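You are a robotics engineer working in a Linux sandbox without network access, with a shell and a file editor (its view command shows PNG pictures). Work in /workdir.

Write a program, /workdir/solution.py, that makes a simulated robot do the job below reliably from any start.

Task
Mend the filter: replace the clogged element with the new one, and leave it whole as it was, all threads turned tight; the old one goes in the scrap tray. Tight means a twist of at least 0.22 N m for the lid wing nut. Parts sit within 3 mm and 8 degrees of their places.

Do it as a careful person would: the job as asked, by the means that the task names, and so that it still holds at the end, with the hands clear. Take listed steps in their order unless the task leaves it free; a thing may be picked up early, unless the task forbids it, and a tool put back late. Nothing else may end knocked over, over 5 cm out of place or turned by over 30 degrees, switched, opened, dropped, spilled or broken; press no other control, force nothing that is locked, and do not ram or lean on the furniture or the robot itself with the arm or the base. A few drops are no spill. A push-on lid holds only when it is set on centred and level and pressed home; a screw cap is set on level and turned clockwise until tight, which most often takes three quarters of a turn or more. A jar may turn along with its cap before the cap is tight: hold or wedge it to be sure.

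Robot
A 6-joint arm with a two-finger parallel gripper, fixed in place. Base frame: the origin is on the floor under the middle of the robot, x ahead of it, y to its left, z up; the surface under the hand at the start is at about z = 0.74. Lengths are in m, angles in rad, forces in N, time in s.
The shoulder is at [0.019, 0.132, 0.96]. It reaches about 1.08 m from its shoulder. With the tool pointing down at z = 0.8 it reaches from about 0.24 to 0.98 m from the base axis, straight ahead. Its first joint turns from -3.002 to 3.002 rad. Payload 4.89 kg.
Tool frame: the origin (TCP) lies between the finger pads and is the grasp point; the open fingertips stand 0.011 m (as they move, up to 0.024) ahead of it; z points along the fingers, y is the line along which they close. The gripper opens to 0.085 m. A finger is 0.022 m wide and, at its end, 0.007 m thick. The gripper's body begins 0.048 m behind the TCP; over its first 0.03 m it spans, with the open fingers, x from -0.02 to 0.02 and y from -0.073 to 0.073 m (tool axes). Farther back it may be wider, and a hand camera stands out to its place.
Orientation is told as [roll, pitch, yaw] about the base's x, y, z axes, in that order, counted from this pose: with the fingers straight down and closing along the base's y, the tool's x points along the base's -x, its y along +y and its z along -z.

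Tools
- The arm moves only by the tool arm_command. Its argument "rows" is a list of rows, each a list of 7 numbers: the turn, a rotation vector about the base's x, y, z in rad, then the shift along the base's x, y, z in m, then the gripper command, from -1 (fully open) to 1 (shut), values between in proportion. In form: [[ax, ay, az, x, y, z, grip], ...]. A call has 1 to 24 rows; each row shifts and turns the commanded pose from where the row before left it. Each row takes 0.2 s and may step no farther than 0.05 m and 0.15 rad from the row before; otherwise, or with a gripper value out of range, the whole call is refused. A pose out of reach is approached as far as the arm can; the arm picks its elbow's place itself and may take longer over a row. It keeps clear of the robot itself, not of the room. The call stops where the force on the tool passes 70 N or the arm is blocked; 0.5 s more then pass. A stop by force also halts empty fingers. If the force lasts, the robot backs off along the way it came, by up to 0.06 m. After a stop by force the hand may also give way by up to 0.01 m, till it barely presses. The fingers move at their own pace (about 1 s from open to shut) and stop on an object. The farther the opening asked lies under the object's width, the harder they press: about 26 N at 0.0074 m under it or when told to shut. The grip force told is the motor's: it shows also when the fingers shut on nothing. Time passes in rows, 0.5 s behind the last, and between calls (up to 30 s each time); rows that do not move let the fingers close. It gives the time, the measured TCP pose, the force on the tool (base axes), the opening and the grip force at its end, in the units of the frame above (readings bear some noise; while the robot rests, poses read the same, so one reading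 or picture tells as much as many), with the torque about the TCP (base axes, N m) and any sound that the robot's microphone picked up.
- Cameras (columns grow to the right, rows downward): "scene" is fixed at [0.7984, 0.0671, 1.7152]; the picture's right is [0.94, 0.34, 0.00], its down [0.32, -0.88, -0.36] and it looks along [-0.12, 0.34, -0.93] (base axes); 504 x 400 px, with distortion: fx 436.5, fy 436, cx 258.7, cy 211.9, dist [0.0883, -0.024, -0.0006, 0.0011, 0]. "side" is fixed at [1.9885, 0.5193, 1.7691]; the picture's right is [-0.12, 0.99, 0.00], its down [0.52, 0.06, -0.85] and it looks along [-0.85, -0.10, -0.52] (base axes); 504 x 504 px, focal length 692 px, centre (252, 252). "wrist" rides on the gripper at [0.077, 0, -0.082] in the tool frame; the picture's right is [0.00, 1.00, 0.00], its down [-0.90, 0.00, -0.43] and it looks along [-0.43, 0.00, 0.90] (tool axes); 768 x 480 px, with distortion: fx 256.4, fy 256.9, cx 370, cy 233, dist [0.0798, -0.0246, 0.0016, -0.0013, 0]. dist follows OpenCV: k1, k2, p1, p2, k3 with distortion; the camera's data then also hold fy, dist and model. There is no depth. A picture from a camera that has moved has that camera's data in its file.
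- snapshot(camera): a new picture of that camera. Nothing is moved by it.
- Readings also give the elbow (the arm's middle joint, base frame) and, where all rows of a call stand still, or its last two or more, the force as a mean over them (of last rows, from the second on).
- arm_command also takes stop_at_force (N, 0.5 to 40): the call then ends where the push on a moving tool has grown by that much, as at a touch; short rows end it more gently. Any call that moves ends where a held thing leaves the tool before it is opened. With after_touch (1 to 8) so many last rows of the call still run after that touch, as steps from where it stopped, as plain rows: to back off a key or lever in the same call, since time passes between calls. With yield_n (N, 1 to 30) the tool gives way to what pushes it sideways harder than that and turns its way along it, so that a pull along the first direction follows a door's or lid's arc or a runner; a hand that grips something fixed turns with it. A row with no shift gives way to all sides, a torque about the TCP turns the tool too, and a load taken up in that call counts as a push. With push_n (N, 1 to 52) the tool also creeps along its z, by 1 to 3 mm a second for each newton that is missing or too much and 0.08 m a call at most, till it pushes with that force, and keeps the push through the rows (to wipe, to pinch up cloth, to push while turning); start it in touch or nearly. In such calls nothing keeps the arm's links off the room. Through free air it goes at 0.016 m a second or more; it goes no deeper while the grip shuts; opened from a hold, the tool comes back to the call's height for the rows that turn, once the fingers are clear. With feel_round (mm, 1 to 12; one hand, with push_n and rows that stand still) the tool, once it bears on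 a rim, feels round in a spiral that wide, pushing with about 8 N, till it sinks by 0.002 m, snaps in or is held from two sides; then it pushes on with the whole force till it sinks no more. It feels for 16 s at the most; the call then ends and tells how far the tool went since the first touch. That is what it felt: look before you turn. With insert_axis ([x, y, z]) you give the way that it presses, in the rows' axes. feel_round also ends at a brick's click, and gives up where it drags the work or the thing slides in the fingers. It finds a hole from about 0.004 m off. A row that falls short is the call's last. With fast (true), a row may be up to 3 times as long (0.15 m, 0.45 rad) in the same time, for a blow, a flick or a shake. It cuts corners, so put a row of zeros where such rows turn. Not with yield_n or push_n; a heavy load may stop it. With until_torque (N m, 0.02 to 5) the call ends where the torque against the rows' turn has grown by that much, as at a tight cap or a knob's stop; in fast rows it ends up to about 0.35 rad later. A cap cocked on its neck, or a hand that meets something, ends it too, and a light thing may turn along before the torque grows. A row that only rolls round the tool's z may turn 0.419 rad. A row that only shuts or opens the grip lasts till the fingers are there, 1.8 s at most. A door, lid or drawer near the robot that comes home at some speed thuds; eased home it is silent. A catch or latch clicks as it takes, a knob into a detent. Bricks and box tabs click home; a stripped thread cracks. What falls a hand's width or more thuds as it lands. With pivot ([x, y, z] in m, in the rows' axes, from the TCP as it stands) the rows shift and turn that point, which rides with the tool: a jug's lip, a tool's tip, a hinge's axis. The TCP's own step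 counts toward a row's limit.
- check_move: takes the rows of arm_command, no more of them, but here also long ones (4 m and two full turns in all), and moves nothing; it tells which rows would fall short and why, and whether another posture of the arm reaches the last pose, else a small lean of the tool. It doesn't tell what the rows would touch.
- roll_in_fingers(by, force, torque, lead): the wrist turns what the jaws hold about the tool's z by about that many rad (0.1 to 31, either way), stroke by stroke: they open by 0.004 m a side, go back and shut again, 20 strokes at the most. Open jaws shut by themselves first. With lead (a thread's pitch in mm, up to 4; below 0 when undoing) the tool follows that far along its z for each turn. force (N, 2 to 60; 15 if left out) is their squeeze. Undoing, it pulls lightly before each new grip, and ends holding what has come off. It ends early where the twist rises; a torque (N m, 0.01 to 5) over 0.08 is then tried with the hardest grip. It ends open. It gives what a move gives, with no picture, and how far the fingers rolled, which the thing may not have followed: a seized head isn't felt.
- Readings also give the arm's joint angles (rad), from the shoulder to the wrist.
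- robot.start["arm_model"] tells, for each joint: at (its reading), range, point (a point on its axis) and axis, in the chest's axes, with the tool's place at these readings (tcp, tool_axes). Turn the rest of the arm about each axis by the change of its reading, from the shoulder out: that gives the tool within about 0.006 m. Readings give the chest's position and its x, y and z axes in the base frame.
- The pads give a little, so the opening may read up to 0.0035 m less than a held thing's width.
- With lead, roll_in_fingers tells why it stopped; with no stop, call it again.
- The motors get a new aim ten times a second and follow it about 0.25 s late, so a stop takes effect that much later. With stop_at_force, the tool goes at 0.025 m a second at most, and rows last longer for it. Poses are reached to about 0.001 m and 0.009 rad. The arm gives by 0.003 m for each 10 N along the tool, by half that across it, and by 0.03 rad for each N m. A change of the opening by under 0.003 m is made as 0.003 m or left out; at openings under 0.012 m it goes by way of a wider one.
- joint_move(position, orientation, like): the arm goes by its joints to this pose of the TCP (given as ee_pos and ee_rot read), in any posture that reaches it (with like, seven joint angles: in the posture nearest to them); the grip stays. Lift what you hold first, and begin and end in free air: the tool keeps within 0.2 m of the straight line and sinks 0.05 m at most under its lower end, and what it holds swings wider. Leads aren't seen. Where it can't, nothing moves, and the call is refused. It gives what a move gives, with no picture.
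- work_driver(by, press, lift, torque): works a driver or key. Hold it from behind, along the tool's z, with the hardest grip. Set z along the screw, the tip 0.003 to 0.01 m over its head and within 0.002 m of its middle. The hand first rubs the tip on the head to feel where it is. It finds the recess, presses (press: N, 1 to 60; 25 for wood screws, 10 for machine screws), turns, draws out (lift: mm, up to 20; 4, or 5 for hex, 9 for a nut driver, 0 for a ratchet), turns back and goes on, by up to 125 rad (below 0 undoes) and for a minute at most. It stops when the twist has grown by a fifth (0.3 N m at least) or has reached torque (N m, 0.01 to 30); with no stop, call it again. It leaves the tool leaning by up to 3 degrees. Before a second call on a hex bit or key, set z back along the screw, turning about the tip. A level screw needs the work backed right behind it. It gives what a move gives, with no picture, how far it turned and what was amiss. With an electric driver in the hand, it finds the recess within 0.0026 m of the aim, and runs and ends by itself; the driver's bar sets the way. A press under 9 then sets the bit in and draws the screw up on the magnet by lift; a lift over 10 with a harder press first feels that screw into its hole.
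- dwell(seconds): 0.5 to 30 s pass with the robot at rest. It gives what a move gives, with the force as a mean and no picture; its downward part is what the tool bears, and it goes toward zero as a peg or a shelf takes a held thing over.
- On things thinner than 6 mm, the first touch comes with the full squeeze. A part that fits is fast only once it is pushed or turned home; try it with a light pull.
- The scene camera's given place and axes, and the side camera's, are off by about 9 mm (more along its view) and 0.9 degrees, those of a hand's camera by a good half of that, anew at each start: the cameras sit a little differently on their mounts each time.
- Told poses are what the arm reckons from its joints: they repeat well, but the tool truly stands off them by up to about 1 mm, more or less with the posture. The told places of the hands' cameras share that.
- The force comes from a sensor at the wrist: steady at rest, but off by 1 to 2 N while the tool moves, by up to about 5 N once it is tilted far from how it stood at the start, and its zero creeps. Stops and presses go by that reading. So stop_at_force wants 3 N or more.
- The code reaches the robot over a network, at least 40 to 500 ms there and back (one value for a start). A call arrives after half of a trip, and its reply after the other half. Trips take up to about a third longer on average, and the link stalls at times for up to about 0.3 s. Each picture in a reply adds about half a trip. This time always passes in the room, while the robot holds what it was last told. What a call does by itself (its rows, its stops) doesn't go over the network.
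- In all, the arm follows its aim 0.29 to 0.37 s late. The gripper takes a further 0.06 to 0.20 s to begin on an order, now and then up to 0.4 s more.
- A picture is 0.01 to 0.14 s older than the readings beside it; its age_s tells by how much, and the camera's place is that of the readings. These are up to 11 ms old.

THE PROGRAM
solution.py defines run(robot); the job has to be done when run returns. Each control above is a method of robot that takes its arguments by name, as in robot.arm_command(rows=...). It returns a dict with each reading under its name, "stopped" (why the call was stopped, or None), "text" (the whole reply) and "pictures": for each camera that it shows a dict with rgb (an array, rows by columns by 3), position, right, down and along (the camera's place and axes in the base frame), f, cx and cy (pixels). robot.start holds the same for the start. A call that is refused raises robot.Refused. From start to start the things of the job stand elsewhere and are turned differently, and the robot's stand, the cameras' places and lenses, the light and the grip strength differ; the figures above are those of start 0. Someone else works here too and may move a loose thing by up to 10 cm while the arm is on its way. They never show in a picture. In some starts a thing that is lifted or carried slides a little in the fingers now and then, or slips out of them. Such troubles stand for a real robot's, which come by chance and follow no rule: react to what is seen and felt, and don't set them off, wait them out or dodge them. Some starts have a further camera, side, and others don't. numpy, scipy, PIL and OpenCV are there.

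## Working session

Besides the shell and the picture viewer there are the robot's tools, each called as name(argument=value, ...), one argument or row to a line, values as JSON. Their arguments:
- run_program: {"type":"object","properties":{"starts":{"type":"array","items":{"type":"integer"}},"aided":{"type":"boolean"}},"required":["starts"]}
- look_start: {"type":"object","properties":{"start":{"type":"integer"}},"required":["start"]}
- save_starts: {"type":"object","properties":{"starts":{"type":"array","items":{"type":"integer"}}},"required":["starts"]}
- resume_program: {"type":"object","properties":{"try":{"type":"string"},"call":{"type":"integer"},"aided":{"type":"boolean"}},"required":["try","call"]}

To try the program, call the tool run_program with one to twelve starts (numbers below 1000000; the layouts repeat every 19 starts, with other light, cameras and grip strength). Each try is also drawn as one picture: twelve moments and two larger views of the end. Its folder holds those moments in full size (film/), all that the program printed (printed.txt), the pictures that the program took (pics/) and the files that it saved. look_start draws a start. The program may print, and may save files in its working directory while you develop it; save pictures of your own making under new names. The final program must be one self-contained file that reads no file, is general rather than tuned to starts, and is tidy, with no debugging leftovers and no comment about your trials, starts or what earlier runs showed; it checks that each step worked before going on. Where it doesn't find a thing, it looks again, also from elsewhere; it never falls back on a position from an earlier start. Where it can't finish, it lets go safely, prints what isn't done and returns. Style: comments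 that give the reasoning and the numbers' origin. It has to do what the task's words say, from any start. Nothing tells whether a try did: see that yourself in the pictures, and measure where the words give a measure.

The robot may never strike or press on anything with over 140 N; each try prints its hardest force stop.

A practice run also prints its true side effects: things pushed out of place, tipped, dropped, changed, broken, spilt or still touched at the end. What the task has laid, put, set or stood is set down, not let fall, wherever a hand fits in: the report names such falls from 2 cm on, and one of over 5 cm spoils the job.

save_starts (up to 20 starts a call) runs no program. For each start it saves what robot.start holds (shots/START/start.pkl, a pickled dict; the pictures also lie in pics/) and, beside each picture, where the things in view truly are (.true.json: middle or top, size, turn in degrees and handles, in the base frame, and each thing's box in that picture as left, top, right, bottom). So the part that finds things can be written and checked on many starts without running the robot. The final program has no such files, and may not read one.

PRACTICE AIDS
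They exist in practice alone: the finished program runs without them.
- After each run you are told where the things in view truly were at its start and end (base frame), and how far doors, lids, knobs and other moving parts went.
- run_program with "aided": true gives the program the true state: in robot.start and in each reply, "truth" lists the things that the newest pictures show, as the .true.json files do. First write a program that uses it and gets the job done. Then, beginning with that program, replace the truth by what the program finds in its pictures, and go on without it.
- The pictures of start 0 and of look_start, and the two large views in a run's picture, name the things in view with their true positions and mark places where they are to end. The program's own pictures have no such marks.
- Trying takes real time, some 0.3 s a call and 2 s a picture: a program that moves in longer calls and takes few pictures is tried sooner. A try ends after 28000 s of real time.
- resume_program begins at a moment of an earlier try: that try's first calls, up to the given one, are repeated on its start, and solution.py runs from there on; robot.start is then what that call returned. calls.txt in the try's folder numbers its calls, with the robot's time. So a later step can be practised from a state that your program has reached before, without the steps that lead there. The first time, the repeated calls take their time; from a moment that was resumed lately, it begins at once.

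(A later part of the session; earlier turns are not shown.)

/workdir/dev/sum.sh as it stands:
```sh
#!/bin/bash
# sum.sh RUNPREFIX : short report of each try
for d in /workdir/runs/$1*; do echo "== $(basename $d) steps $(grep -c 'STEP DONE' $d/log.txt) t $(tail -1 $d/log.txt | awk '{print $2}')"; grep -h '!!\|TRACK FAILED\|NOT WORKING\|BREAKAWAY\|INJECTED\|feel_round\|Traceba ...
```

```bash
cd /workdir && dev/sum.sh 018 170
```

```text
== 018_start0 steps 12 t 989
260 547 TRACK FAILED wing nut 1 pic 52 s 0.04 c 0.00 moved [ 1.5 -0.4 0. ] -0.6 err [-42.5 60.9 0.5] yaw -9.1 tilt 0
260 547 > find wing nut
267 563 TRACK FAILED wing nut 3 pic 55 s 0.18 c 0.00 moved [-0. -0. 0.] 1.0 err [-81.6 -18.9 141. ] yaw 33.0 tilt 0
267 563 TRACK FAILED wing nut 3 pic 55 s 0.20 c 0.00 moved [ 0. -0. -0.1] 164.5 err [ 78.3 18.1 141. ] yaw -0.0 tilt 0
293 623  'feel_round': 3} Mz -0.01 q6 -2.89 : [0.0019, 0.0001, -0.0002] stopped in row 3: it sank and bears again, or is held from two sides; 
436 940 BREAKAWAY 0.43 [ -9. -7. -7. -6. -5. -1. 1. 4. -1. -11. -18. -27. -43. -41. -38. -29. -27.]
462 979 BREAKAWAY 0.34 [-10. -10. -9. -4. -3. -2. 1. 6. 0. -11. -16. -22. -34. -30. -25. -19. -17.]
== 018_start10 steps 12 t 955
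241 499 !! Setback a part slipped out of the fingers
243 503 > find lid
250 519 TRACK FAILED lid 3 pic 50 s 0.17 c 0.00 moved [-0.3 2. 0. ] -6.7 err [-196. 29.4 100. ] yaw 9.2 tilt 0
432 900 BREAKAWAY 0.34 [-12. -8. -6. -5. -2. 6. 3. 7. -3. -12. -23. -34. -29. -31. -25. -19. -17.]
459 943 BREAKAWAY 0.28 [-12. -3. -1. -2. 5. 2. 6. 8. 7. -4. -20. -23. -28. -20. -20. -14. -11.]
== 018_start11 steps 12 t 827
141 275 inhand wing nut pic 17 s 0.61 [-0.5 -0.2 -1.2] [-0.2 -1.1 11.7] NOT WORKING err [0.1 0.2 1. ] yaw -0.6 tilt 1
415 783 BREAKAWAY 0.37 [-13. -8. -7. -3. -1. 2. 5. 5. -5. -14. -22. -37. -33. -34. -24. -22. -18.]
441 815 BREAKAWAY 0.33 [ -9. -8. -3. -1. 1. 6. 6. 9. 0. -9. -28. -33. -30. -25. -15. -15. -13.]
== 018_start12 steps 12 t 838
155 309 inhand lid pic 21 s 0.47 [0.6 0.2 3.8] [0.2 0. 2.2] NOT WORKING err [0.1 0. 0.2] yaw 0.1 tilt 0
250 486  'feel_round': 3} Mz 0.01 q6 -0.49 : [0.001, 0.0006, -0.0003] stopped in row 3: it sank and bears again, or is held from two sides; 
412 789 BREAKAWAY 0.34 [ -9. -7. -7. -4. -2. -1. 3. 5. 3. -6. -15. -23. -34. -33. -25. -21. -16.]
439 827 BREAKAWAY 0.33 [-10. -6. -4. 8. -2. 0. 5. 10. -1. -10. -18. -33. -30. -23. -19. -16. -13.]
== 018_start13 steps 12 t 826
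417 783 BREAKAWAY 0.40 [ -7. -11. -8. -5. -4. 0. 2. 3. -8. -16. -29. -40. -36. -32. -24. -23. -18.]
443 816 BREAKAWAY 0.40 [ -7. -11. -7. -7. -3. -1. 2. 6. -1. -12. -24. -33. -40. -37. -33. -28. -24.]
== 018_start2 steps 12 t 835
142 276 inhand wing nut pic 17 s 0.54 [-1.8 0.2 -0.7] [-0.3 -1. 9.7] NOT WORKING err [ 1.1 1.4 -0.8] yaw 0.2 tilt 0
253 473  'feel_round': 3} Mz 0.03 q6 -0.34 : [0.0002, -0.0002, -0.0252] stopped in row 3: it sank and bears again, or is held from two sides; 
273 509  'feel_round': 3} Mz 0.04 q6 -2.92 : [-0.0007, -0.0004, -0.0084] stopped in row 3: it sank and bears again, or is held from two sides; 
344 646  'feel_round': 3} Mz 0.00 q6 -2.70 : [-0.0005, -0.0004, -0.0082] stopped in row 3: it sank and bears again, or is held from two sides; 
423 791 BREAKAWAY 0.27 [-15. -10. -8. -9. -5. -1. 4. 7. -2. -14. -19. -27. -26. -24. -16. -14. -11.]
449 825 BREAKAWAY 0.35 [-35. -30. -27. -16. -19. -14. -10. -7. -1. -3. -1. 0. -1. -3. -1. 0. -2.]
== 018_start3 steps 12 t 774
413 734 BREAKAWAY 0.32 [-12. -9. -8. -5. -5. -2. 2. 1. 1. -8. -15. -24. -32. -30. -24. -18. -19.]
439 765 BREAKAWAY 0.28 [ -4. -5. -7. -4. -1. 0. 2. 3. -4. -13. -22. -28. -26. -22. -17. -16. -11.]
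== 018_start4 steps 2 t 960
 97 182 TRACK FAILED housing 1 pic 15 s 0.14 c 0.00 moved [-3.7 1.2 -0. ] -3.7 err [-89.2 -74.2 0. ] yaw 9.9 tilt 0
 97 182 > find housing
112 206 TRACK FAILED wing nut 1 pic 21 s 0.17 c 0.00 moved [-0. 0. 0.] 4.1 err [-93.2 -66.5 0.5] yaw 0.1 tilt 0
112 206 > find wing nut
119 218 TRACK FAILED wing nut 3 pic 24 s 0.29 c 0.00 moved [ 0. -0. -0.] 1.6 err [1.4 0.5 5. ] yaw 0.3 tilt 0
119 218 TRACK FAILED wing nut 3 pic 24 s 0.16 c 0.00 moved [0. 0. 0.1] 107.6 err [-93.3 -66.5 5. ] yaw 0.3 tilt 0
126 235 TRACK FAILED wing nut 3 pic 27 s 0.25 c 0.00 moved [-0. -0. -0.1] 3.1 err [1.4 0.5 5. ] yaw 0.3 tilt 0
126 235 TRACK FAILED wing nut 3 pic 27 s 0.17 c 0.00 moved [0. 0. 0.1] 169.2 err [-93.3 -66.5 5. ] yaw 0.3 tilt 0
145 276 !! Setback the fingers did not close on the wing nut
153 293 !! Setback the fingers did not close on the wing nut
160 302 TRACK FAILED wing nut 1 pic 38 s 0.25 c 0.00 moved [-0. 0. -0.1] 9.3 err [ 0.1 -3.7 5. ] yaw -2.6 tilt 0
160 302 > find wing nut
167 316 TRACK FAILED wing nut 3 pic 41 s 0.28 c 0.00 moved [ 0. -0. 0.2] 17.9 err [ 0.3 -3.8 5. ] yaw -3.4 tilt 0
167 316 TRACK FAILED wing nut 3 pic 41 s 0.15 c 0.00 moved [-0. -0. -0.1] 82.3 err [-97.4 -66.3 5. ] yaw -3.4 tilt 0
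174 334 TRACK FAILED wing nut 3 pic 44 s 0.27 c 0.00 moved [ 0. -0. -0.2] 32.8 err [ 0.3 -3.8 5. ] yaw -3.4 tilt 0
174 334 TRACK FAILED wing nut 3 pic 44 s 0.22 c 0.00 moved [-0. 0. 0.1] 10.3 err [-97.4 -66.3 5. ] yaw -3.4 tilt 0
181 351 TRACK FAILED wing nut 3 pic 47 s 0.23 c 0.00 moved [ 0. -0. 0.1] 5.4 err [ 0.3 -3.8 5. ] yaw -3.4 tilt 0
181 351 TRACK FAILED wing nut 3 pic 47 s 0.20 c 0.00 moved [-0. -0. 0.] 85.3 err [-97.4 -66.3 5. ] yaw -3.4 tilt 0
188 367 TRACK FAILED wing nut 3 pic 50 s 0.25 c 0.00 moved [-0. -0. -0.] 128.0 err [ 0.3 -3.8 5. ] yaw -3.4 tilt 0
188 367 TRACK FAILED wing nut 3 pic 50 s 0.14 c 0.00 moved [-0. -0. -0.] 98.0 err [-97.4 -66.3 5. ] yaw -3.4 tilt 0
195 384 TRACK FAILED wing nut 3 pic 53 s 0.19 c 0.00 moved [0. 0. 0.] 121.8 err [ 0.3 -3.8 5. ] yaw -3.4 tilt 0
195 384 TRACK FAILED wing nut 3 pic 53 s 0.22 c 0.00 moved [-0. 0. -0.] 130.9 err [-97.4 -66.3 5. ] yaw -3.4 tilt 0
202 402 TRACK FAILED wing nut 3 pic 56 s 0.29 c 0.00 moved [-0. -0. -0.2] 16.0 err [ 0.3 -3.8 5. ] yaw -3.4 tilt 0
202 402 TRACK FAILED wing nut 3 pic 56 s 0.22 c 0.00 moved [-0. 0. -0.] 35.0 err [-97.4 -66.3 5. ] yaw -3.4 tilt 0
209 419 TRACK FAILED wing nut 3 pic 59 s 0.26 c 0.00 moved [ 0. -0. -0.1] 50.8 err [ 0.3 -3.8 5. ] yaw -3.4 tilt 0
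209 419 TRACK FAILED wing nut 3 pic 59 s 0.21 c 0.00 moved [ 0. -0. -0.1] 112.9 err [-97.4 -66.3 5. ] yaw -3.4 tilt 0
209 419 !! Setback there is no clear way for the arm
211 423 > find wing nut
219 439 TRACK FAILED wing nut 3 pic 62 s 0.22 c 0.00 moved [-0. 0. -0.1] 9.2 err [ 0.3 -3.8 5. ] yaw -3.4 tilt 0
219 439 TRACK FAILED wing nut 3 pic 62 s 0.19 c 0.00 moved [-0. 0. -0.] 120.7 err [-97.4 -66.3 5. ] yaw -3.4 tilt 0
226 457 TRACK FAILED wing nut 3 pic 65 s 0.23 c 0.00 moved [ 0. -0. -0.1] 10.4 err [ 0.3 -3.8 5. ] yaw -3.4 tilt 0
226 457 TRACK FAILED wing nut 3 pic 65 s 0.14 c 0.00 moved [-0. -0. -0.1] 164.5 err [-97.4 -66.3 5. ] yaw -3.4 tilt 0
233 475 TRACK FAILED wing nut 3 pic 68 s 0.23 c 0.00 moved [ 0. -0. -0.] 1.8 err [ 0.3 -3.8 5. ] yaw -3.4 tilt 0
233 475 TRACK FAILED wing nut 3 pic 68 s 0.17 c 0.00 moved [ 0. -0. 0.] 22.5 err [-97.4 -66.3 5. ] yaw -3.4 tilt 0
240 492 TRACK FAILED wing nut 3 pic 71 s 0.17 c 0.00 moved [-0. -0. -0.] 18.8 err [ 0.3 -3.8 5. ] yaw -3.4 tilt 0
240 492 TRACK FAILED wing nut 3 pic 71 s 0.17 c 0.00 moved [-0. -0. -0.] 103.5 err [-97.4 -66.3 5. ] yaw -3.4 tilt 0
247 509 TRACK FAILED wing nut 3 pic 74 s 0.00 c 0.00 moved [0. 0. 0.] 0.0 err [ 0.3 -3.8 5. ] yaw -3.4 tilt 0
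247 509 TRACK FAILED wing nut 3 pic 74 s 0.23 c 0.00 moved [-0. 0. -0.1] 119.9 err [-97.4 -66.3 5. ] yaw -3.4 tilt 0
254 526 TRACK FAILED wing nut 3 pic 77 s 0.00 c 0.00 moved [0. 0. 0.] 0.0 err [ 0.3 -3.8 5. ] yaw -3.4 tilt 0
254 526 TRACK FAILED wing nut 3 pic 77 s 0.23 c 0.00 moved [-0. 0. -0.] 60.7 err [-97.4 -66.3 5. ] yaw -3.4 tilt 0
261 542 TRACK FAILED wing nut 3 pic 80 s 0.24 c 0.00 moved [-0. 0. -0.1] 152.5 err [ 0.3 -3.8 5. ] yaw -3.4 tilt 0
261 542 TRACK FAILED wing nut 3 pic 80 s 0.17 c 0.00 moved [-0. -0. -0.1] 58.1 err [-97.4 -66.3 5. ] yaw -3.4 tilt 0
284 591 !! Setback the fingers did not close on the wing nut
291 600 TRACK FAILED wing nut 1 pic 91 s 0.24 c 0.00 moved [-0. 0. -0.1] 10.3 err [ 0.4 -4.2 5. ] yaw -2.9 tilt 0
291 600 > find wing nut
298 614 TRACK FAILED wing nut 3 pic 94 s 0.23 c 0.00 moved [-0. 0. 0.1] 18.7 err [ 0.5 -4.2 5. ] yaw -3.7 tilt 0
298 614 TRACK FAILED wing nut 3 pic 94 s 0.15 c 0.00 moved [-0. -0. -0.] 120.2 err [-97.5 -66.2 5. ] yaw -3.7 tilt 0
310 641 TRACK FAILED wing nut 2 pic 99 s 0.29 c 0.00 moved [-0. 0. -0.1] -15.9 err [ 0.5 -4.2 5. ] yaw 10.6 tilt 0
310 641 TRACK FAILED wing nut 3 pic 99 s 0.26 c 0.00 moved [-0. 0. -0.] 8.6 err [-97.5 -66.2 5. ] yaw -3.7 tilt 0
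317 653 TRACK FAILED wing nut 3 pic 102 s 0.22 c 0.00 moved [0. 0. 0.] 4.2 err [ 0.5 -4.2 5. ] yaw -3.7 tilt 0
317 653 TRACK FAILED wing nut 3 pic 102 s 0.19 c 0.00 moved [ 0. 0. -0.1] 63.8 err [-97.5 -66.2 5. ] yaw -3.7 tilt 0
324 670 TRACK FAILED wing nut 3 pic 105 s 0.25 c 0.00 moved [-0. -0. -0.] 127.4 err [ 0.5 -4.2 5. ] yaw -3.7 tilt 0
324 670 TRACK FAILED wing nut 3 pic 105 s 0.14 c 0.00 moved [-0. 0. -0.2] 84.4 err [-97.5 -66.2 5. ] yaw -3.7 tilt 0
331 687 TRACK FAILED wing nut 3 pic 108 s 0.20 c 0.00 moved [ 0. 0. -0.] 123.7 err [ 0.5 -4.2 5. ] yaw -3.7 tilt 0
331 687 TRACK FAILED wing nut 3 pic 108 s 0.21 c 0.00 moved [ 0. 0. -0.] 130.8 err [-97.5 -66.2 5. ] yaw -3.7 tilt 0
343 714 TRACK FAILED wing nut 2 pic 113 s 0.28 c 0.00 moved [-0. 0. 0.] -5.1 err [ 0.5 -4.2 5. ] yaw -0.1 tilt 0
343 714 TRACK FAILED wing nut 3 pic 113 s 0.20 c 0.00 moved [ 0. -0. -0.] 35.1 err [-97.5 -66.2 5. ] yaw -3.7 tilt 0
349 725 TRACK FAILED wing nut 3 pic 116 s 0.25 c 0.00 moved [-0. -0. -0.1] 27.8 err [ 0.5 -4.2 5. ] yaw -3.7 tilt 0
349 725 TRACK FAILED wing nut 3 pic 116 s 0.19 c 0.00 moved [ 0. 0. -0.2] 113.7 err [-97.5 -66.2 5. ] yaw -3.7 tilt 0
349 725 !! Setback there is no clear way for the arm
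351 729 > find wing nut
359 745 TRACK FAILED wing nut 3 pic 119 s 0.23 c 0.00 moved [-0. 0. -0.2] 0.4 err [ 0.5 -4.2 5. ] yaw -3.7 tilt 0
359 745 TRACK FAILED wing nut 3 pic 119 s 0.20 c 0.00 moved [-0. 0. -0.1] 107.1 err [-97.5 -66.2 5. ] yaw -3.7 tilt 0
366 764 TRACK FAILED wing nut 3 pic 122 s 0.26 c 0.00 moved [-0. -0. -0.] 8.6 err [ 0.5 -4.2 5. ] yaw -3.7 tilt 0
366 764 TRACK FAILED wing nut 3 pic 122 s 0.14 c 0.00 moved [ 0. -0. -0.1] 164.9 err [-97.5 -66.2 5. ] yaw -3.7 tilt 0
373 781 TRACK FAILED wing nut 3 pic 125 s 0.26 c 0.00 moved [ 0. -0. 0.1] 4.2 err [ 0.5 -4.2 5. ] yaw -3.7 tilt 0
373 781 TRACK FAILED wing nut 3 pic 125 s 0.16 c 0.00 moved [ 0. -0. 0.] 18.1 err [-97.5 -66.2 5. ] yaw -3.7 tilt 0
385 808 TRACK FAILED wing nut 2 pic 130 s 0.19 c 0.00 moved [ 0. 0. -0.] 5.1 err [ 0.5 -4.2 5. ] yaw -53.9 tilt 0
385 808 TRACK FAILED wing nut 3 pic 130 s 0.19 c 0.00 moved [-0. -0. -0.1] 102.0 err [-97.5 -66.2 5. ] yaw -3.7 tilt 0
392 819 TRACK FAILED wing nut 3 pic 133 s 0.00 c 0.00 moved [0. 0. 0.] 0.0 err [ 0.5 -4.2 5. ] yaw -3.7 tilt 0
392 819 TRACK FAILED wing nut 3 pic 133 s 0.21 c 0.00 moved [-0. 0. -0.1] 119.4 err [-97.5 -66.2 5. ] yaw -3.7 tilt 0
399 836 TRACK FAILED wing nut 3 pic 136 s 0.00 c 0.00 moved [0. 0. 0.] 0.0 err [ 0.5 -4.2 5. ] yaw -3.7 tilt 0
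399 836 TRACK FAILED wing nut 3 pic 136 s 0.24 c 0.00 moved [0. 0. 0.] 39.9 err [-97.5 -66.2 5. ] yaw -3.7 tilt 0
406 852 TRACK FAILED wing nut 3 pic 139 s 0.23 c 0.00 moved [-0. 0. 0.] 156.0 err [ 0.5 -4.2 5. ] yaw -3.7 tilt 0
406 852 TRACK FAILED wing nut 3 pic 139 s 0.17 c 0.00 moved [-0. 0. 0.1] 89.2 err [-97.5 -66.2 5. ] yaw -3.7 tilt 0
413 870 TRACK FAILED wing nut 3 pic 142 s 0.29 c 0.00 moved [0. 0. 0.1] 2.7 err [ 0.5 -4.2 5. ] yaw -3.7 tilt 0
413 870 TRACK FAILED wing nut 3 pic 142 s 0.17 c 0.00 moved [0. 0. 0.] 119.4 err [-97.5 -66.2 5. ] yaw -3.7 tilt 0
420 886 TRACK FAILED wing nut 3 pic 145 s 0.25 c 0.00 moved [ 0. -0. -0.1] 9.2 err [ 0.5 -4.2 5. ] yaw -3.7 tilt 0
420 886 TRACK FAILED wing nut 3 pic 145 s 0.18 c 0.00 moved [ 0. 0. -0.] 169.6 err [-97.5 -66.2 5. ] yaw -3.7 tilt 0
427 903 TRACK FAILED wing nut 3 pic 148 s 0.00 c 0.00 moved [0. 0. 0.] 0.0 err [ 0.5 -4.2 5. ] yaw -3.7 tilt 0
427 903 TRACK FAILED wing nut 3 pic 148 s 0.17 c 0.00 moved [-0. -0. -0.1] 97.3 err [-97.5 -66.2 5. ] yaw -3.7 tilt 0
440 926 TRACK FAILED wing nut 3 pic 151 s 0.27 c 0.00 moved [-0. -0. -0.1] 118.1 err [ 0.5 -4.2 5. ] yaw -3.7 tilt 0
447 938 TRACK FAILED wing nut 2 pic 153 s 0.19 c 0.00 moved [-0. -0. 0.] -17.2 err [-97.5 -66.2 5. ] yaw -61.8 tilt 0
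454 950 TRACK FAILED wing nut 3 pic 156 s 0.00 c 0.00 moved [0. 0. 0.] 0.0 err [ 0.5 -4.2 5. ] yaw -3.7 tilt 0
454 950 TRACK FAILED wing nut 3 pic 156 s 0.00 c 0.00 moved [0. 0. 0.] 0.0 err [-97.5 -66.2 5. ] yaw -3.7 tilt 0
454 950 !! Unfinished the wing nut is nowhere to be seen
== 018_start5 steps 6 t 983
141 267 inhand wing nut pic 17 s 0.42 [-1.4 -0.6 -1.8] [-0.5 -1.3 5.7] NOT WORKING err [ 0.5 -0.3 0. ] yaw 5.3 tilt 0
206 379 inhand new element pic 35 s 0.62 [-0.5 -0. -0.8] [ 0. -0. -0.1] NOT WORKING err [ 0.2 0. -0.1] yaw 0.0 tilt 0
222 405 inhand new element pic 40 s 0.59 [ 0.8 -0. -1.2] [-0. 0.6 0. ] NOT WORKING err [ 0.7 0.1 -0.3] yaw 0.0 tilt 0
238 430 inhand new element pic 45 s 0.60 [ 0.3 -0.1 -1.4] [-0. 0. 0.7] NOT WORKING err [ 0.2 -0.2 -0.8] yaw 0.0 tilt 0
254 455 inhand new element pic 50 s 0.58 [ 0.2 -0.5 -1.1] [ 0. 0.3 -1.1] NOT WORKING err [-0.5 0.4 0.2] yaw 0.0 tilt 0
258 462 !! Setback the new element could not be taken squarely
272 483 inhand new element pic 55 s 0.58 [-0.1 -0.4 -0.9] [ 0. 0.3 -1.2] NOT WORKING err [-0.7 0.2 -0.1] yaw 0.0 tilt 0
288 508 inhand new element pic 60 s 0.59 [-0.2 -0.4 -1. ] [ 0. 0.3 -1.3] NOT WORKING err [-0.3 -0. -0.4] yaw 0.0 tilt 0
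304 533 inhand new element pic 65 s 0.59 [-0. -0.2 -0.7] [ 0. 0. -0.7] NOT WORKING err [0.3 0.5 0.6] yaw 0.0 tilt 1
320 559 inhand new element pic 70 s 0.59 [ 0.1 -0.1 -1. ] [0. 0.3 0. ] NOT WORKING err [-0.1 0.1 -0. ] yaw 0.0 tilt 0
324 566 !! Setback the new element could not be taken squarely
338 586 inhand new element pic 75 s 0.59 [ 0.2 -0.2 -0.7] [ 0. 0.1 -0. ] NOT WORKING err [ 0.6 -0.3 0.5] yaw 0.0 tilt 0
354 612 inhand new element pic 80 s 0.58 [ 0. -0.7 -0.3] [ 0. -0.1 -1.4] NOT WORKING err [ 0.2 -0.2 -0.1] yaw 0.0 tilt 0
370 637 inhand new element pic 85 s 0.58 [ 0.5 -0.2 -1.2] [-0. 0.4 0.9] NOT WORKING err [-0.3 0. -0.1] yaw 0.0 tilt 0
386 663 inhand new element pic 90 s 0.59 [ 0.1 0.1 -0.8] [-0. 0.2 0.3] NOT WORKING err [-0.5 0.1 -0. ] yaw 0.0 tilt 0
390 670 !! Setback the new element could not be taken squarely
404 690 inhand new element pic 95 s 0.60 [-0.6 0.2 -0.8] [-0. 0. 0.1] NOT WORKING err [-0. -0. 0.1] yaw 0.0 tilt 0
420 715 inhand new element pic 100 s 0.58 [ 0.3 -0. -0.8] [ 0. 0.3 -0.8] NOT WORKING err [-0.2 -0.1 -0.1] yaw 0.0 tilt 0
436 740 inhand new element pic 105 s 0.58 [-0.2 -0.2 -1.3] [ 0. 0.3 -0.5] NOT WORKING err [ 0.1 -0.2 -0.4] yaw 0.0 tilt 0
452 766 inhand new element pic 110 s 0.59 [ 0.3 0. -0.8] [ 0. 0.1 -0.8] NOT WORKING err [-0.1 0.3 -0.4] yaw 0.0 tilt 0
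456 773 !! Setback the new element could not be taken squarely
470 793 inhand new element pic 115 s 0.59 [-0.1 -0.2 -0.9] [ 0. 0.1 -1. ] NOT WORKING err [ 0.2 0.4 -0.5] yaw 0.0 tilt 0
486 819 inhand new element pic 120 s 0.58 [ 0.7 0. -1.2] [-0. 0.6 0.4] NOT WORKING err [ 0.1 -0.4 -0.2] yaw 0.0 tilt 0
502 843 inhand new element pic 125 s 0.58 [-0.2 -0.5 -1. ] [ 0. 0.2 -1.1] NOT WORKING err [-0.2 0.2 0. ] yaw 0.0 tilt 0
518 868 inhand new element pic 130 s 0.58 [ 0. -0.2 -1.2] [-0. 0.3 0.2] NOT WORKING err [-0.1 -0.2 -0.4] yaw 0.0 tilt 0
522 875 !! Setback the new element could not be taken squarely
536 895 inhand new element pic 135 s 0.58 [ 0.2 0.3 -1.4] [-0. 0.3 0.6] NOT WORKING err [ 0.4 -0.1 0. ] yaw 0.0 tilt 0
552 920 inhand new element pic 140 s 0.58 [-0.1 -0.1 -1. ] [ 0. 0.2 -0.1] NOT WORKING err [-0.6 -0.3 -0.4] yaw 0.0 tilt 0
568 945 inhand new element pic 145 s 0.60 [-0.1 0.5 -1.1] [-0. -0. 1.] NOT WORKING err [ 0.4 0.1 -0.6] yaw 0.0 tilt 1
584 970 inhand new element pic 150 s 0.57 [ 0.4 -0.1 -1. ] [ 0. 0.2 -0.8] NOT WORKING err [-0.3 -0.2 0. ] yaw 0.0 tilt 0
588 978 !! Setback the new element could not be taken squarely
== 018_start7 steps 12 t 773
416 732 BREAKAWAY 0.39 [-39. -32. -30. -25. -20. -17. -15. -14. -13. -10. -8. -9. -6. -7. -10. -8. -9.]
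442 764 BREAKAWAY 0.28 [-12. -8. -6. -5. -2. 1. 4. 1. -10. -18. -28. -23. -21. -18. -13. -9. -6.]
== 018_start8 steps 12 t 877
420 821 BREAKAWAY 0.35 [-30. -35. -28. -34. -29. -26. -24. -23. -18. -13. -12. -11. -9. -8. -9. -12. -12.]
450 866 BREAKAWAY 0.25 [-25. -21. -14. -16. -10. -6. -5. -4. -4. -4. -3. -4. -3. -4. -2. -3. -2.]
== 018_start9 steps 12 t 882
 27 44 > find scrap tray
458 841 BREAKAWAY 0.40 [-18. -16. -14. -10. -9. -5. -3. 2. -10. -21. -28. -38. -40. -29. -33. -29. -24.]
484 872 BREAKAWAY 0.34 [-17. -14. -14. -7. -8. -5. -3. 0. -10. -16. -31. -34. -29. -23. -21. -18. -14.]
```

View /workdir/runs/018_start4/film.png

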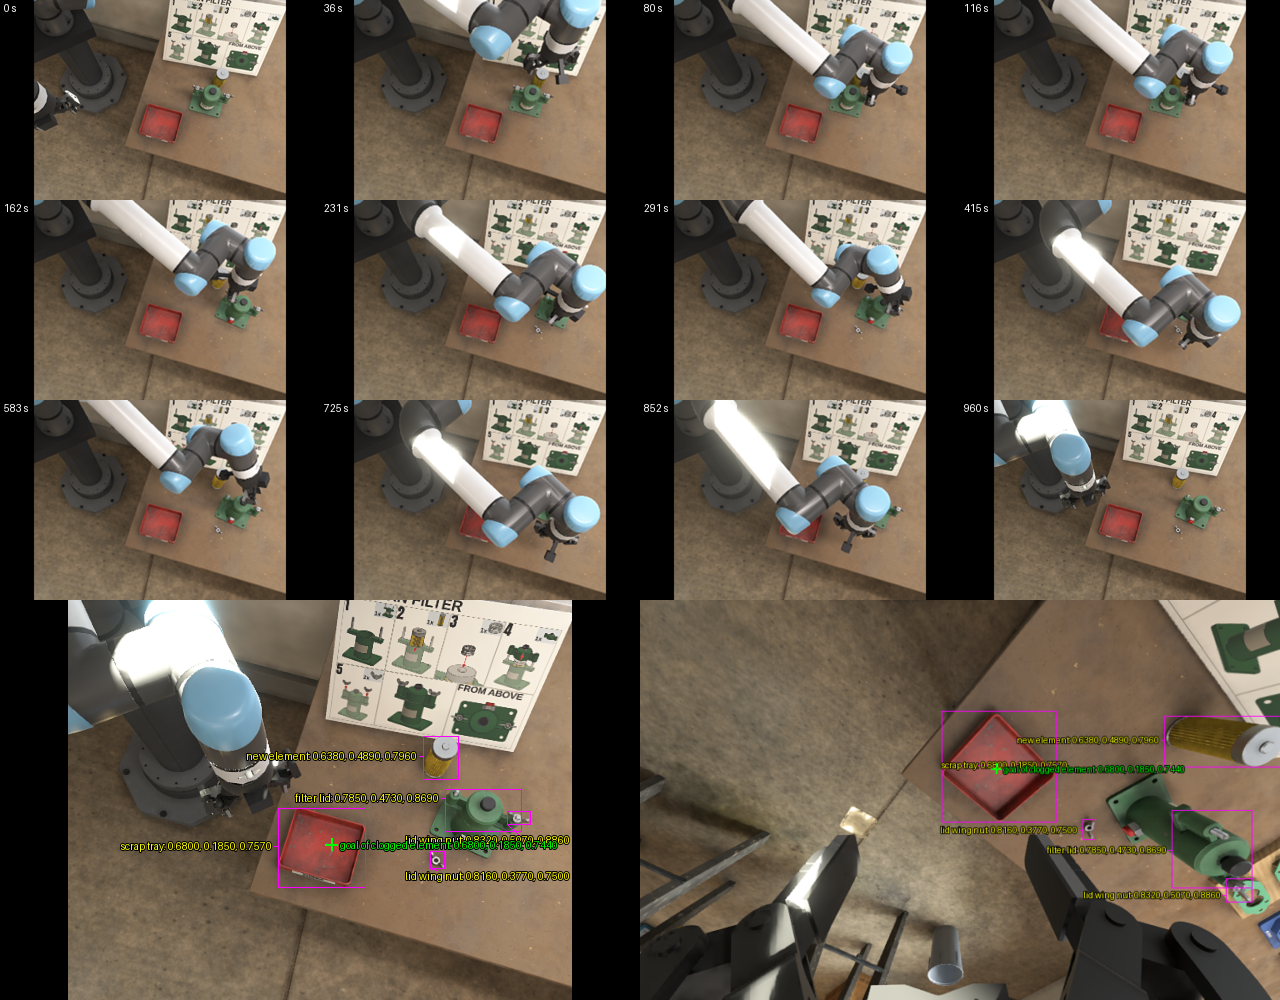

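```bash
cd /workdir && awk '$1>=30 && $1<=97' runs/018_start4/log.txt | sed 's/  */ /g; s/d \[0. 0. 0.\]//; s/r 0.00//' | cut -c1-170
```

```text
 30 58 track housing 1 pic 11 s 0.55 c 0.94 moved [-0. 0.4 0.1] 0.0 err [1.2 0.1 0. ] yaw 0.0 tilt 0
 30 58 track wing nut 1 pic 11 s 0.62 c 0.00 moved [ 0. -0. 0.] -0.3 err [1.2 0.1 0.5] yaw 0.1 tilt 0
 31 61 . 5 d [ 0.9 -0.3 -50.5] r -0.00 {'stop_at_force': 5} -> [736. 439.1 928.3] w 36.4 F [-0.8 1. 0.2] Mz 0.00 q6 2.76
 32 61 track housing 1 pic 12 s 0.56 c 0.93 moved [-0. -0.1 0. ] -0.2 err [1.2 0.1 0. ] yaw -0.2 tilt 0
 32 61 track wing nut 1 pic 12 s 0.53 c 0.00 moved [-0. -0. 0.1] 0.2 err [ 1.3 -0. 0.5] yaw 0.0 tilt 0
 32 61 track housing 2 pic 12 s 0.55 c 0.93 moved [0. 0. 0.1] 0.0 err [1.2 0.1 0. ] yaw -0.1 tilt 0
 32 61 track wing nut 2 pic 12 s 0.56 c 0.00 moved [-0. -0. 0.1] -0.0 err [1.3 0. 0.5] yaw 0.0 tilt 0
 33 64 . 6 d [ 0.3 -0.1 -26.7] r -0.00 {'stop_at_force': 4} -> [736.4 439. 901.2] w 36.8 F [-0.8 1.1 -0.5] Mz 0.01 q6 2.77
 34 65 . 1   -> [736.4 439. 901.3] w 16.8 F [-1.3 0.9 0. ] Mz 0.01 q6 2.77
 35 68 . 9  r 3.45 -> [735.5 437.7 901.8] w 15.6 F [-4.2 -2.7 1.2] Mz -0.04 q6 -0.68
 36 70 . 1   -> [735.5 437.6 901.8] w 50.1 F [-0.8 1.3 0.3] Mz 0.00 q6 -0.68
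 37 72 . 9  r -3.45 -> [736.6 439.3 901.7] w 50.1 F [ 0. 0.3 -0.5] Mz -0.02 q6 2.77
 38 74 . 1   -> [736.5 439.4 901.8] w 16.8 F [-0.5 0.6 -0.1] Mz -0.02 q6 2.77
 39 76 . 8  r 3.14 -> [734.7 437.6 902.6] w 16.8 F [-6.3 -3.3 2.8] Mz -0.03 q6 -0.38
 40 78 . 1   -> [734.7 437.6 902.6] w 49.7 F [-0.9 1. -0.1] Mz 0.00 q6 -0.38
 41 80 . 8  r -3.14 -> [736.6 439.3 901.7] w 49.7 F [-1.2 2.2 0.2] Mz -0.02 q6 2.77
 42 82 . 3 d [0. 0. 0.5]  -> [736.6 439.4 901.7] w 49.7 F [-1. 2.1 0.3] Mz -0.02 q6 2.77
 43 83 . 1   -> [736.7 439.4 901.7] w 16.8 F [-1. 2.2 0.3] Mz -0.01 q6 2.77
 44 86 . 8  r 3.14 -> [736.2 438.9 902.1] w 16.0 F [-1.4 0.7 0.3] Mz 0.03 q6 -0.38
 45 87 . 1   -> [736.2 438.8 902.1] w 50.1 F [-0.5 1. 0.4] Mz 0.00 q6 -0.38
 46 89 . 8  r -3.14 -> [736.1 438.9 902. ] w 50.1 F [-0.1 0.1 0.1] Mz 0.00 q6 2.77
 47 91 . 3 d [0. 0. 0.7]  -> [736.1 438.9 902.1] w 50.1 F [-0.1 0.2 0.1] Mz 0.01 q6 2.77
 48 92 . 1   -> [736.1 438.9 903.3] w 16.0 F [0.9 0.6 2.5] Mz 0.00 q6 2.76
 49 94 . 8  r 3.14 -> [735.3 438.2 903.8] w 15.6 F [-6.2 -3. 3.1] Mz -0.04 q6 -0.38
 50 96 . 1   -> [735.2 438.2 903.8] w 50.1 F [ 0. 0.9 -0.1] Mz 0.00 q6 -0.38
 51 99 . 8  r -3.14 -> [736.9 438.6 902.8] w 50.1 F [-0.6 1.3 0. ] Mz 0.00 q6 2.77
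 52 100 . 1   -> [736.6 438.9 903. ] w 15.6 F [-2.3 0.8 1.4] Mz 0.02 q6 2.77
 53 103 . 8  r 3.14 -> [735.2 437.5 903.7] w 15.6 F [-6.7 -3.4 2.6] Mz -0.03 q6 -0.38
 54 104 . 1   -> [735.2 437.5 903.7] w 50.1 F [-0.3 0.7 0. ] Mz 0.00 q6 -0.38
 55 107 . 8  r -3.14 -> [736.7 439.1 902.9] w 50.1 F [-0.3 0.8 0.6] Mz -0.01 q6 2.77
 56 108 . 3 d [0. 0. 0.8]  -> [736.7 439.1 903. ] w 50.1 F [-0.2 0.7 0.6] Mz -0.01 q6 2.77
 57 110 . 1   -> [736.5 439.3 903.7] w 15.6 F [-0.5 1. -0.1] Mz -0.01 q6 2.77
 58 112 . 8  r 3.14 -> [735.1 437.5 904.2] w 15.6 F [-6.7 -3.7 2.9] Mz -0.04 q6 -0.38
 59 114 . 1   -> [735. 437.5 904.3] w 50.1 F [-0.5 0.8 0.4] Mz 0.00 q6 -0.39
 60 116 . 8  r -3.14 -> [736.8 439.2 903.2] w 50.1 F [-0.5 0.9 -0.3] Mz 0.01 q6 2.77
 61 117 . 3 d [0. 0. 1.]  -> [736.7 439.2 904.3] w 50.1 F [-0.4 0.9 -0.1] Mz 0.00 q6 2.77
 62 119 . 1   -> [736.7 439.2 904.2] w 15.6 F [-0.4 1.1 0. ] Mz -0.01 q6 2.77
 63 121 . 8  r 3.14 -> [735.1 437.6 905. ] w 15.6 F [-6.4 -3.1 0.5] Mz -0.02 q6 -0.38
 64 123 . 3 d [0. 0. 3.]  -> [735.1 437.6 905. ] w 15.6 F [-3.3 -3.4 -5.1] Mz 0.00 q6 -0.38
 65 124 . 3 d [ 0. 0. -3.]  -> [735.2 437.6 905. ] w 15.6 F [-6.7 -3. 0.4] Mz 0.00 q6 -0.38
 66 126 . 1   -> [735.1 437.6 905.1] w 50.1 F [-0.8 0.6 -0.3] Mz 0.02 q6 -0.38
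 67 128 . 8  r -3.14 -> [736.3 439.4 904.6] w 50.1 F [-1.7 0.2 0.6] Mz -0.01 q6 2.77
 68 130 . 1   -> [736.5 439.2 904.6] w 15.6 F [-1.4 -0.1 0.3] Mz -0.01 q6 2.77
 69 132 . 8  r 3.14 -> [735.1 438.1 905.2] w 15.6 F [-4.5 -4.9 3. ] Mz -0.04 q6 -0.38
 70 133 . 3 d [0. 0. 3.]  -> [735.2 438.1 905.2] w 15.6 F [-3.5 -4.4 -2.6] Mz -0.03 q6 -0.38
 71 135 . 3 d [ 0. 0. -3.]  -> [735.2 438.1 905.2] w 15.6 F [-4.5 -4.9 2.8] Mz -0.03 q6 -0.38
 72 137 . 1   -> [735.1 438.1 905.2] w 50.1 F [0. 0.1 0.5] Mz 0.00 q6 -0.38
 73 139 . 8  r -3.14 -> [736.7 439.3 904.6] w 50.1 F [-1. 0.5 0.6] Mz 0.00 q6 2.77
 74 140 . 3 d [0. 0. 0.6]  -> [736.7 439.3 904.7] w 50.1 F [-0.9 0.6 0.5] Mz -0.01 q6 2.77
 75 142 . 1   -> [736.7 439.3 904.7] w 15.6 F [-1.4 1.2 0.3] Mz -0.01 q6 2.77
 76 144 . 8  r 3.14 -> [735.5 437.9 904.9] w 15.6 F [-4.7 -3.8 1.1] Mz 0.00 q6 -0.38
 77 146 . 3 d [0. 0. 3.]  -> [735.4 438.1 907.1] w 15.6 F [-4.4 -3.2 -0.6] Mz 0.00 q6 -0.38
 78 147 . 8 d [ 0. 0. 12.]  {'stop_at_force': 6} -> [736.4 437.7 913.4] w 15.6 F [-1.6 -0.6 1.3] Mz 0.02 q6 -0.38
 79 149 . 3 d [ 0. 0. -8.5]  -> [735.9 438.2 912.5] w 15.6 F [-4.4 -2.7 15. ] Mz 0.04 q6 -0.38
 80 150 . 1   -> [735.8 438.2 912.4] w 50.1 F [-0.5 1.1 -0.2] Mz 0.01 q6 -0.38
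 81 153 . 8  r -3.14 -> [736.4 439. 904.3] w 50.1 F [-1.2 0.1 0.4] Mz -0.01 q6 2.77
 82 154 . 3 d [0. 0. 1.4]  -> [736.4 439.2 905.3] w 50.1 F [-1. 0.7 0.5] Mz -0.02 q6 2.77
 83 156 . 1   -> [736.5 439.1 905.8] w 15.6 F [-0.9 0.3 0.4] Mz 0.00 q6 2.77
 84 158 . 8  r 3.14 -> [737. 438.9 905.6] w 16.4 F [-1. -0.2 0.6] Mz -0.59 q6 -0.36
 85 159 . 3 d [0. 0. 3.]  -> [736.7 439.1 908.8] w 16.0 F [-0.5 1.1 0. ] Mz -0.01 q6 -0.38
 86 162 . 8 d [-0. 0. 12.]  {'stop_at_force': 6} -> [736.2 439.2 920.6] w 16.0 F [ 0. 0.9 -0.1] Mz -0.01 q6 -0.37
 87 163 . 3 d [-0. 0. 20.]  -> [736.2 439.1 940.8] w 16.0 F [-0.2 0.6 -0.1] Mz -0.01 q6 -0.37
 87 163 > park
 87 163 > choose_spot
 87 163 = spot [ 70.6 -99.2 -0. ] cpu 0.8
 87 163 > set_down
 88 165 . 4 d [ 79. -61.4 0. ] r -0.20 -> [815.8 377.4 941.1] w 16.0 F [-1. 0.8 0.8] Mz -0.02 q6 -0.28
 89 167 . 5 d [ 0. 0. -120.2]  -> [815.1 377.9 820. ] w 16.0 F [-0.4 1.7 0.1] Mz 0.01 q6 -0.28
 90 167 inhand wing nut pic 13 s 0.45 [-1.2 -0. -0.6] [-0. -1.6 3.4] working err [ 0.1 0. -1.1] yaw 14.7 tilt 1
 91 171 . 12 d [ 0.1 -0.2 -60.4] r -0.00 {'stop_at_force': 4} -> [815.5 377.1 764.8] w 16.0 F [0.1 1.3 0. ] Mz 0.00 q6 -0.27
 91 171 > let_go
 92 172 . 1   -> [815.5 377. 764.8] w 36.8 F [-0.2 1. -0.6] Mz 0.02 q6 -0.27
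 93 174 . 5 d [-0.1 0.4 67. ]  -> [816. 377.6 831.6] w 36.8 F [ 0.2 0.1 -0.3] Mz 0.00 q6 -0.27
 94 174 track wing nut 1 pic 14 s 0.68 c 0.77 moved [ 0.9 0.3 -0. ] -14.0 err [0.5 0.3 0.5] yaw 0.2 tilt 0
 94 174 STEP DONE 2
 94 174 > take_off wing nut
 94 174 > unscrew wing nut
 94 174 > reach wing nut
 94 174 grip cost 0.63 opening 37 lean 0 cpu 0.0
 95 176 . 6 d [ 0. 0. 147.]  -> [816. 377.6 978.2] w 36.8 F [-0.9 0.9 0.6] Mz -0.03 q6 -0.27
 96 182 . 23 d [-161.9 -20.4 0. ] r -2.94 -> [652.8 357.4 978.3] w 36.8 F [-0.4 1. -0.5] Mz -0.01 q6 2.71
 97 182 TRACK FAILED housing 1 pic 15 s 0.14 c 0.00 moved [-3.7 1.2 -0. ] -3.7 err [-89.2 -74.2 0. ] yaw 9.9 tilt 0
 97 182 > find housing
```

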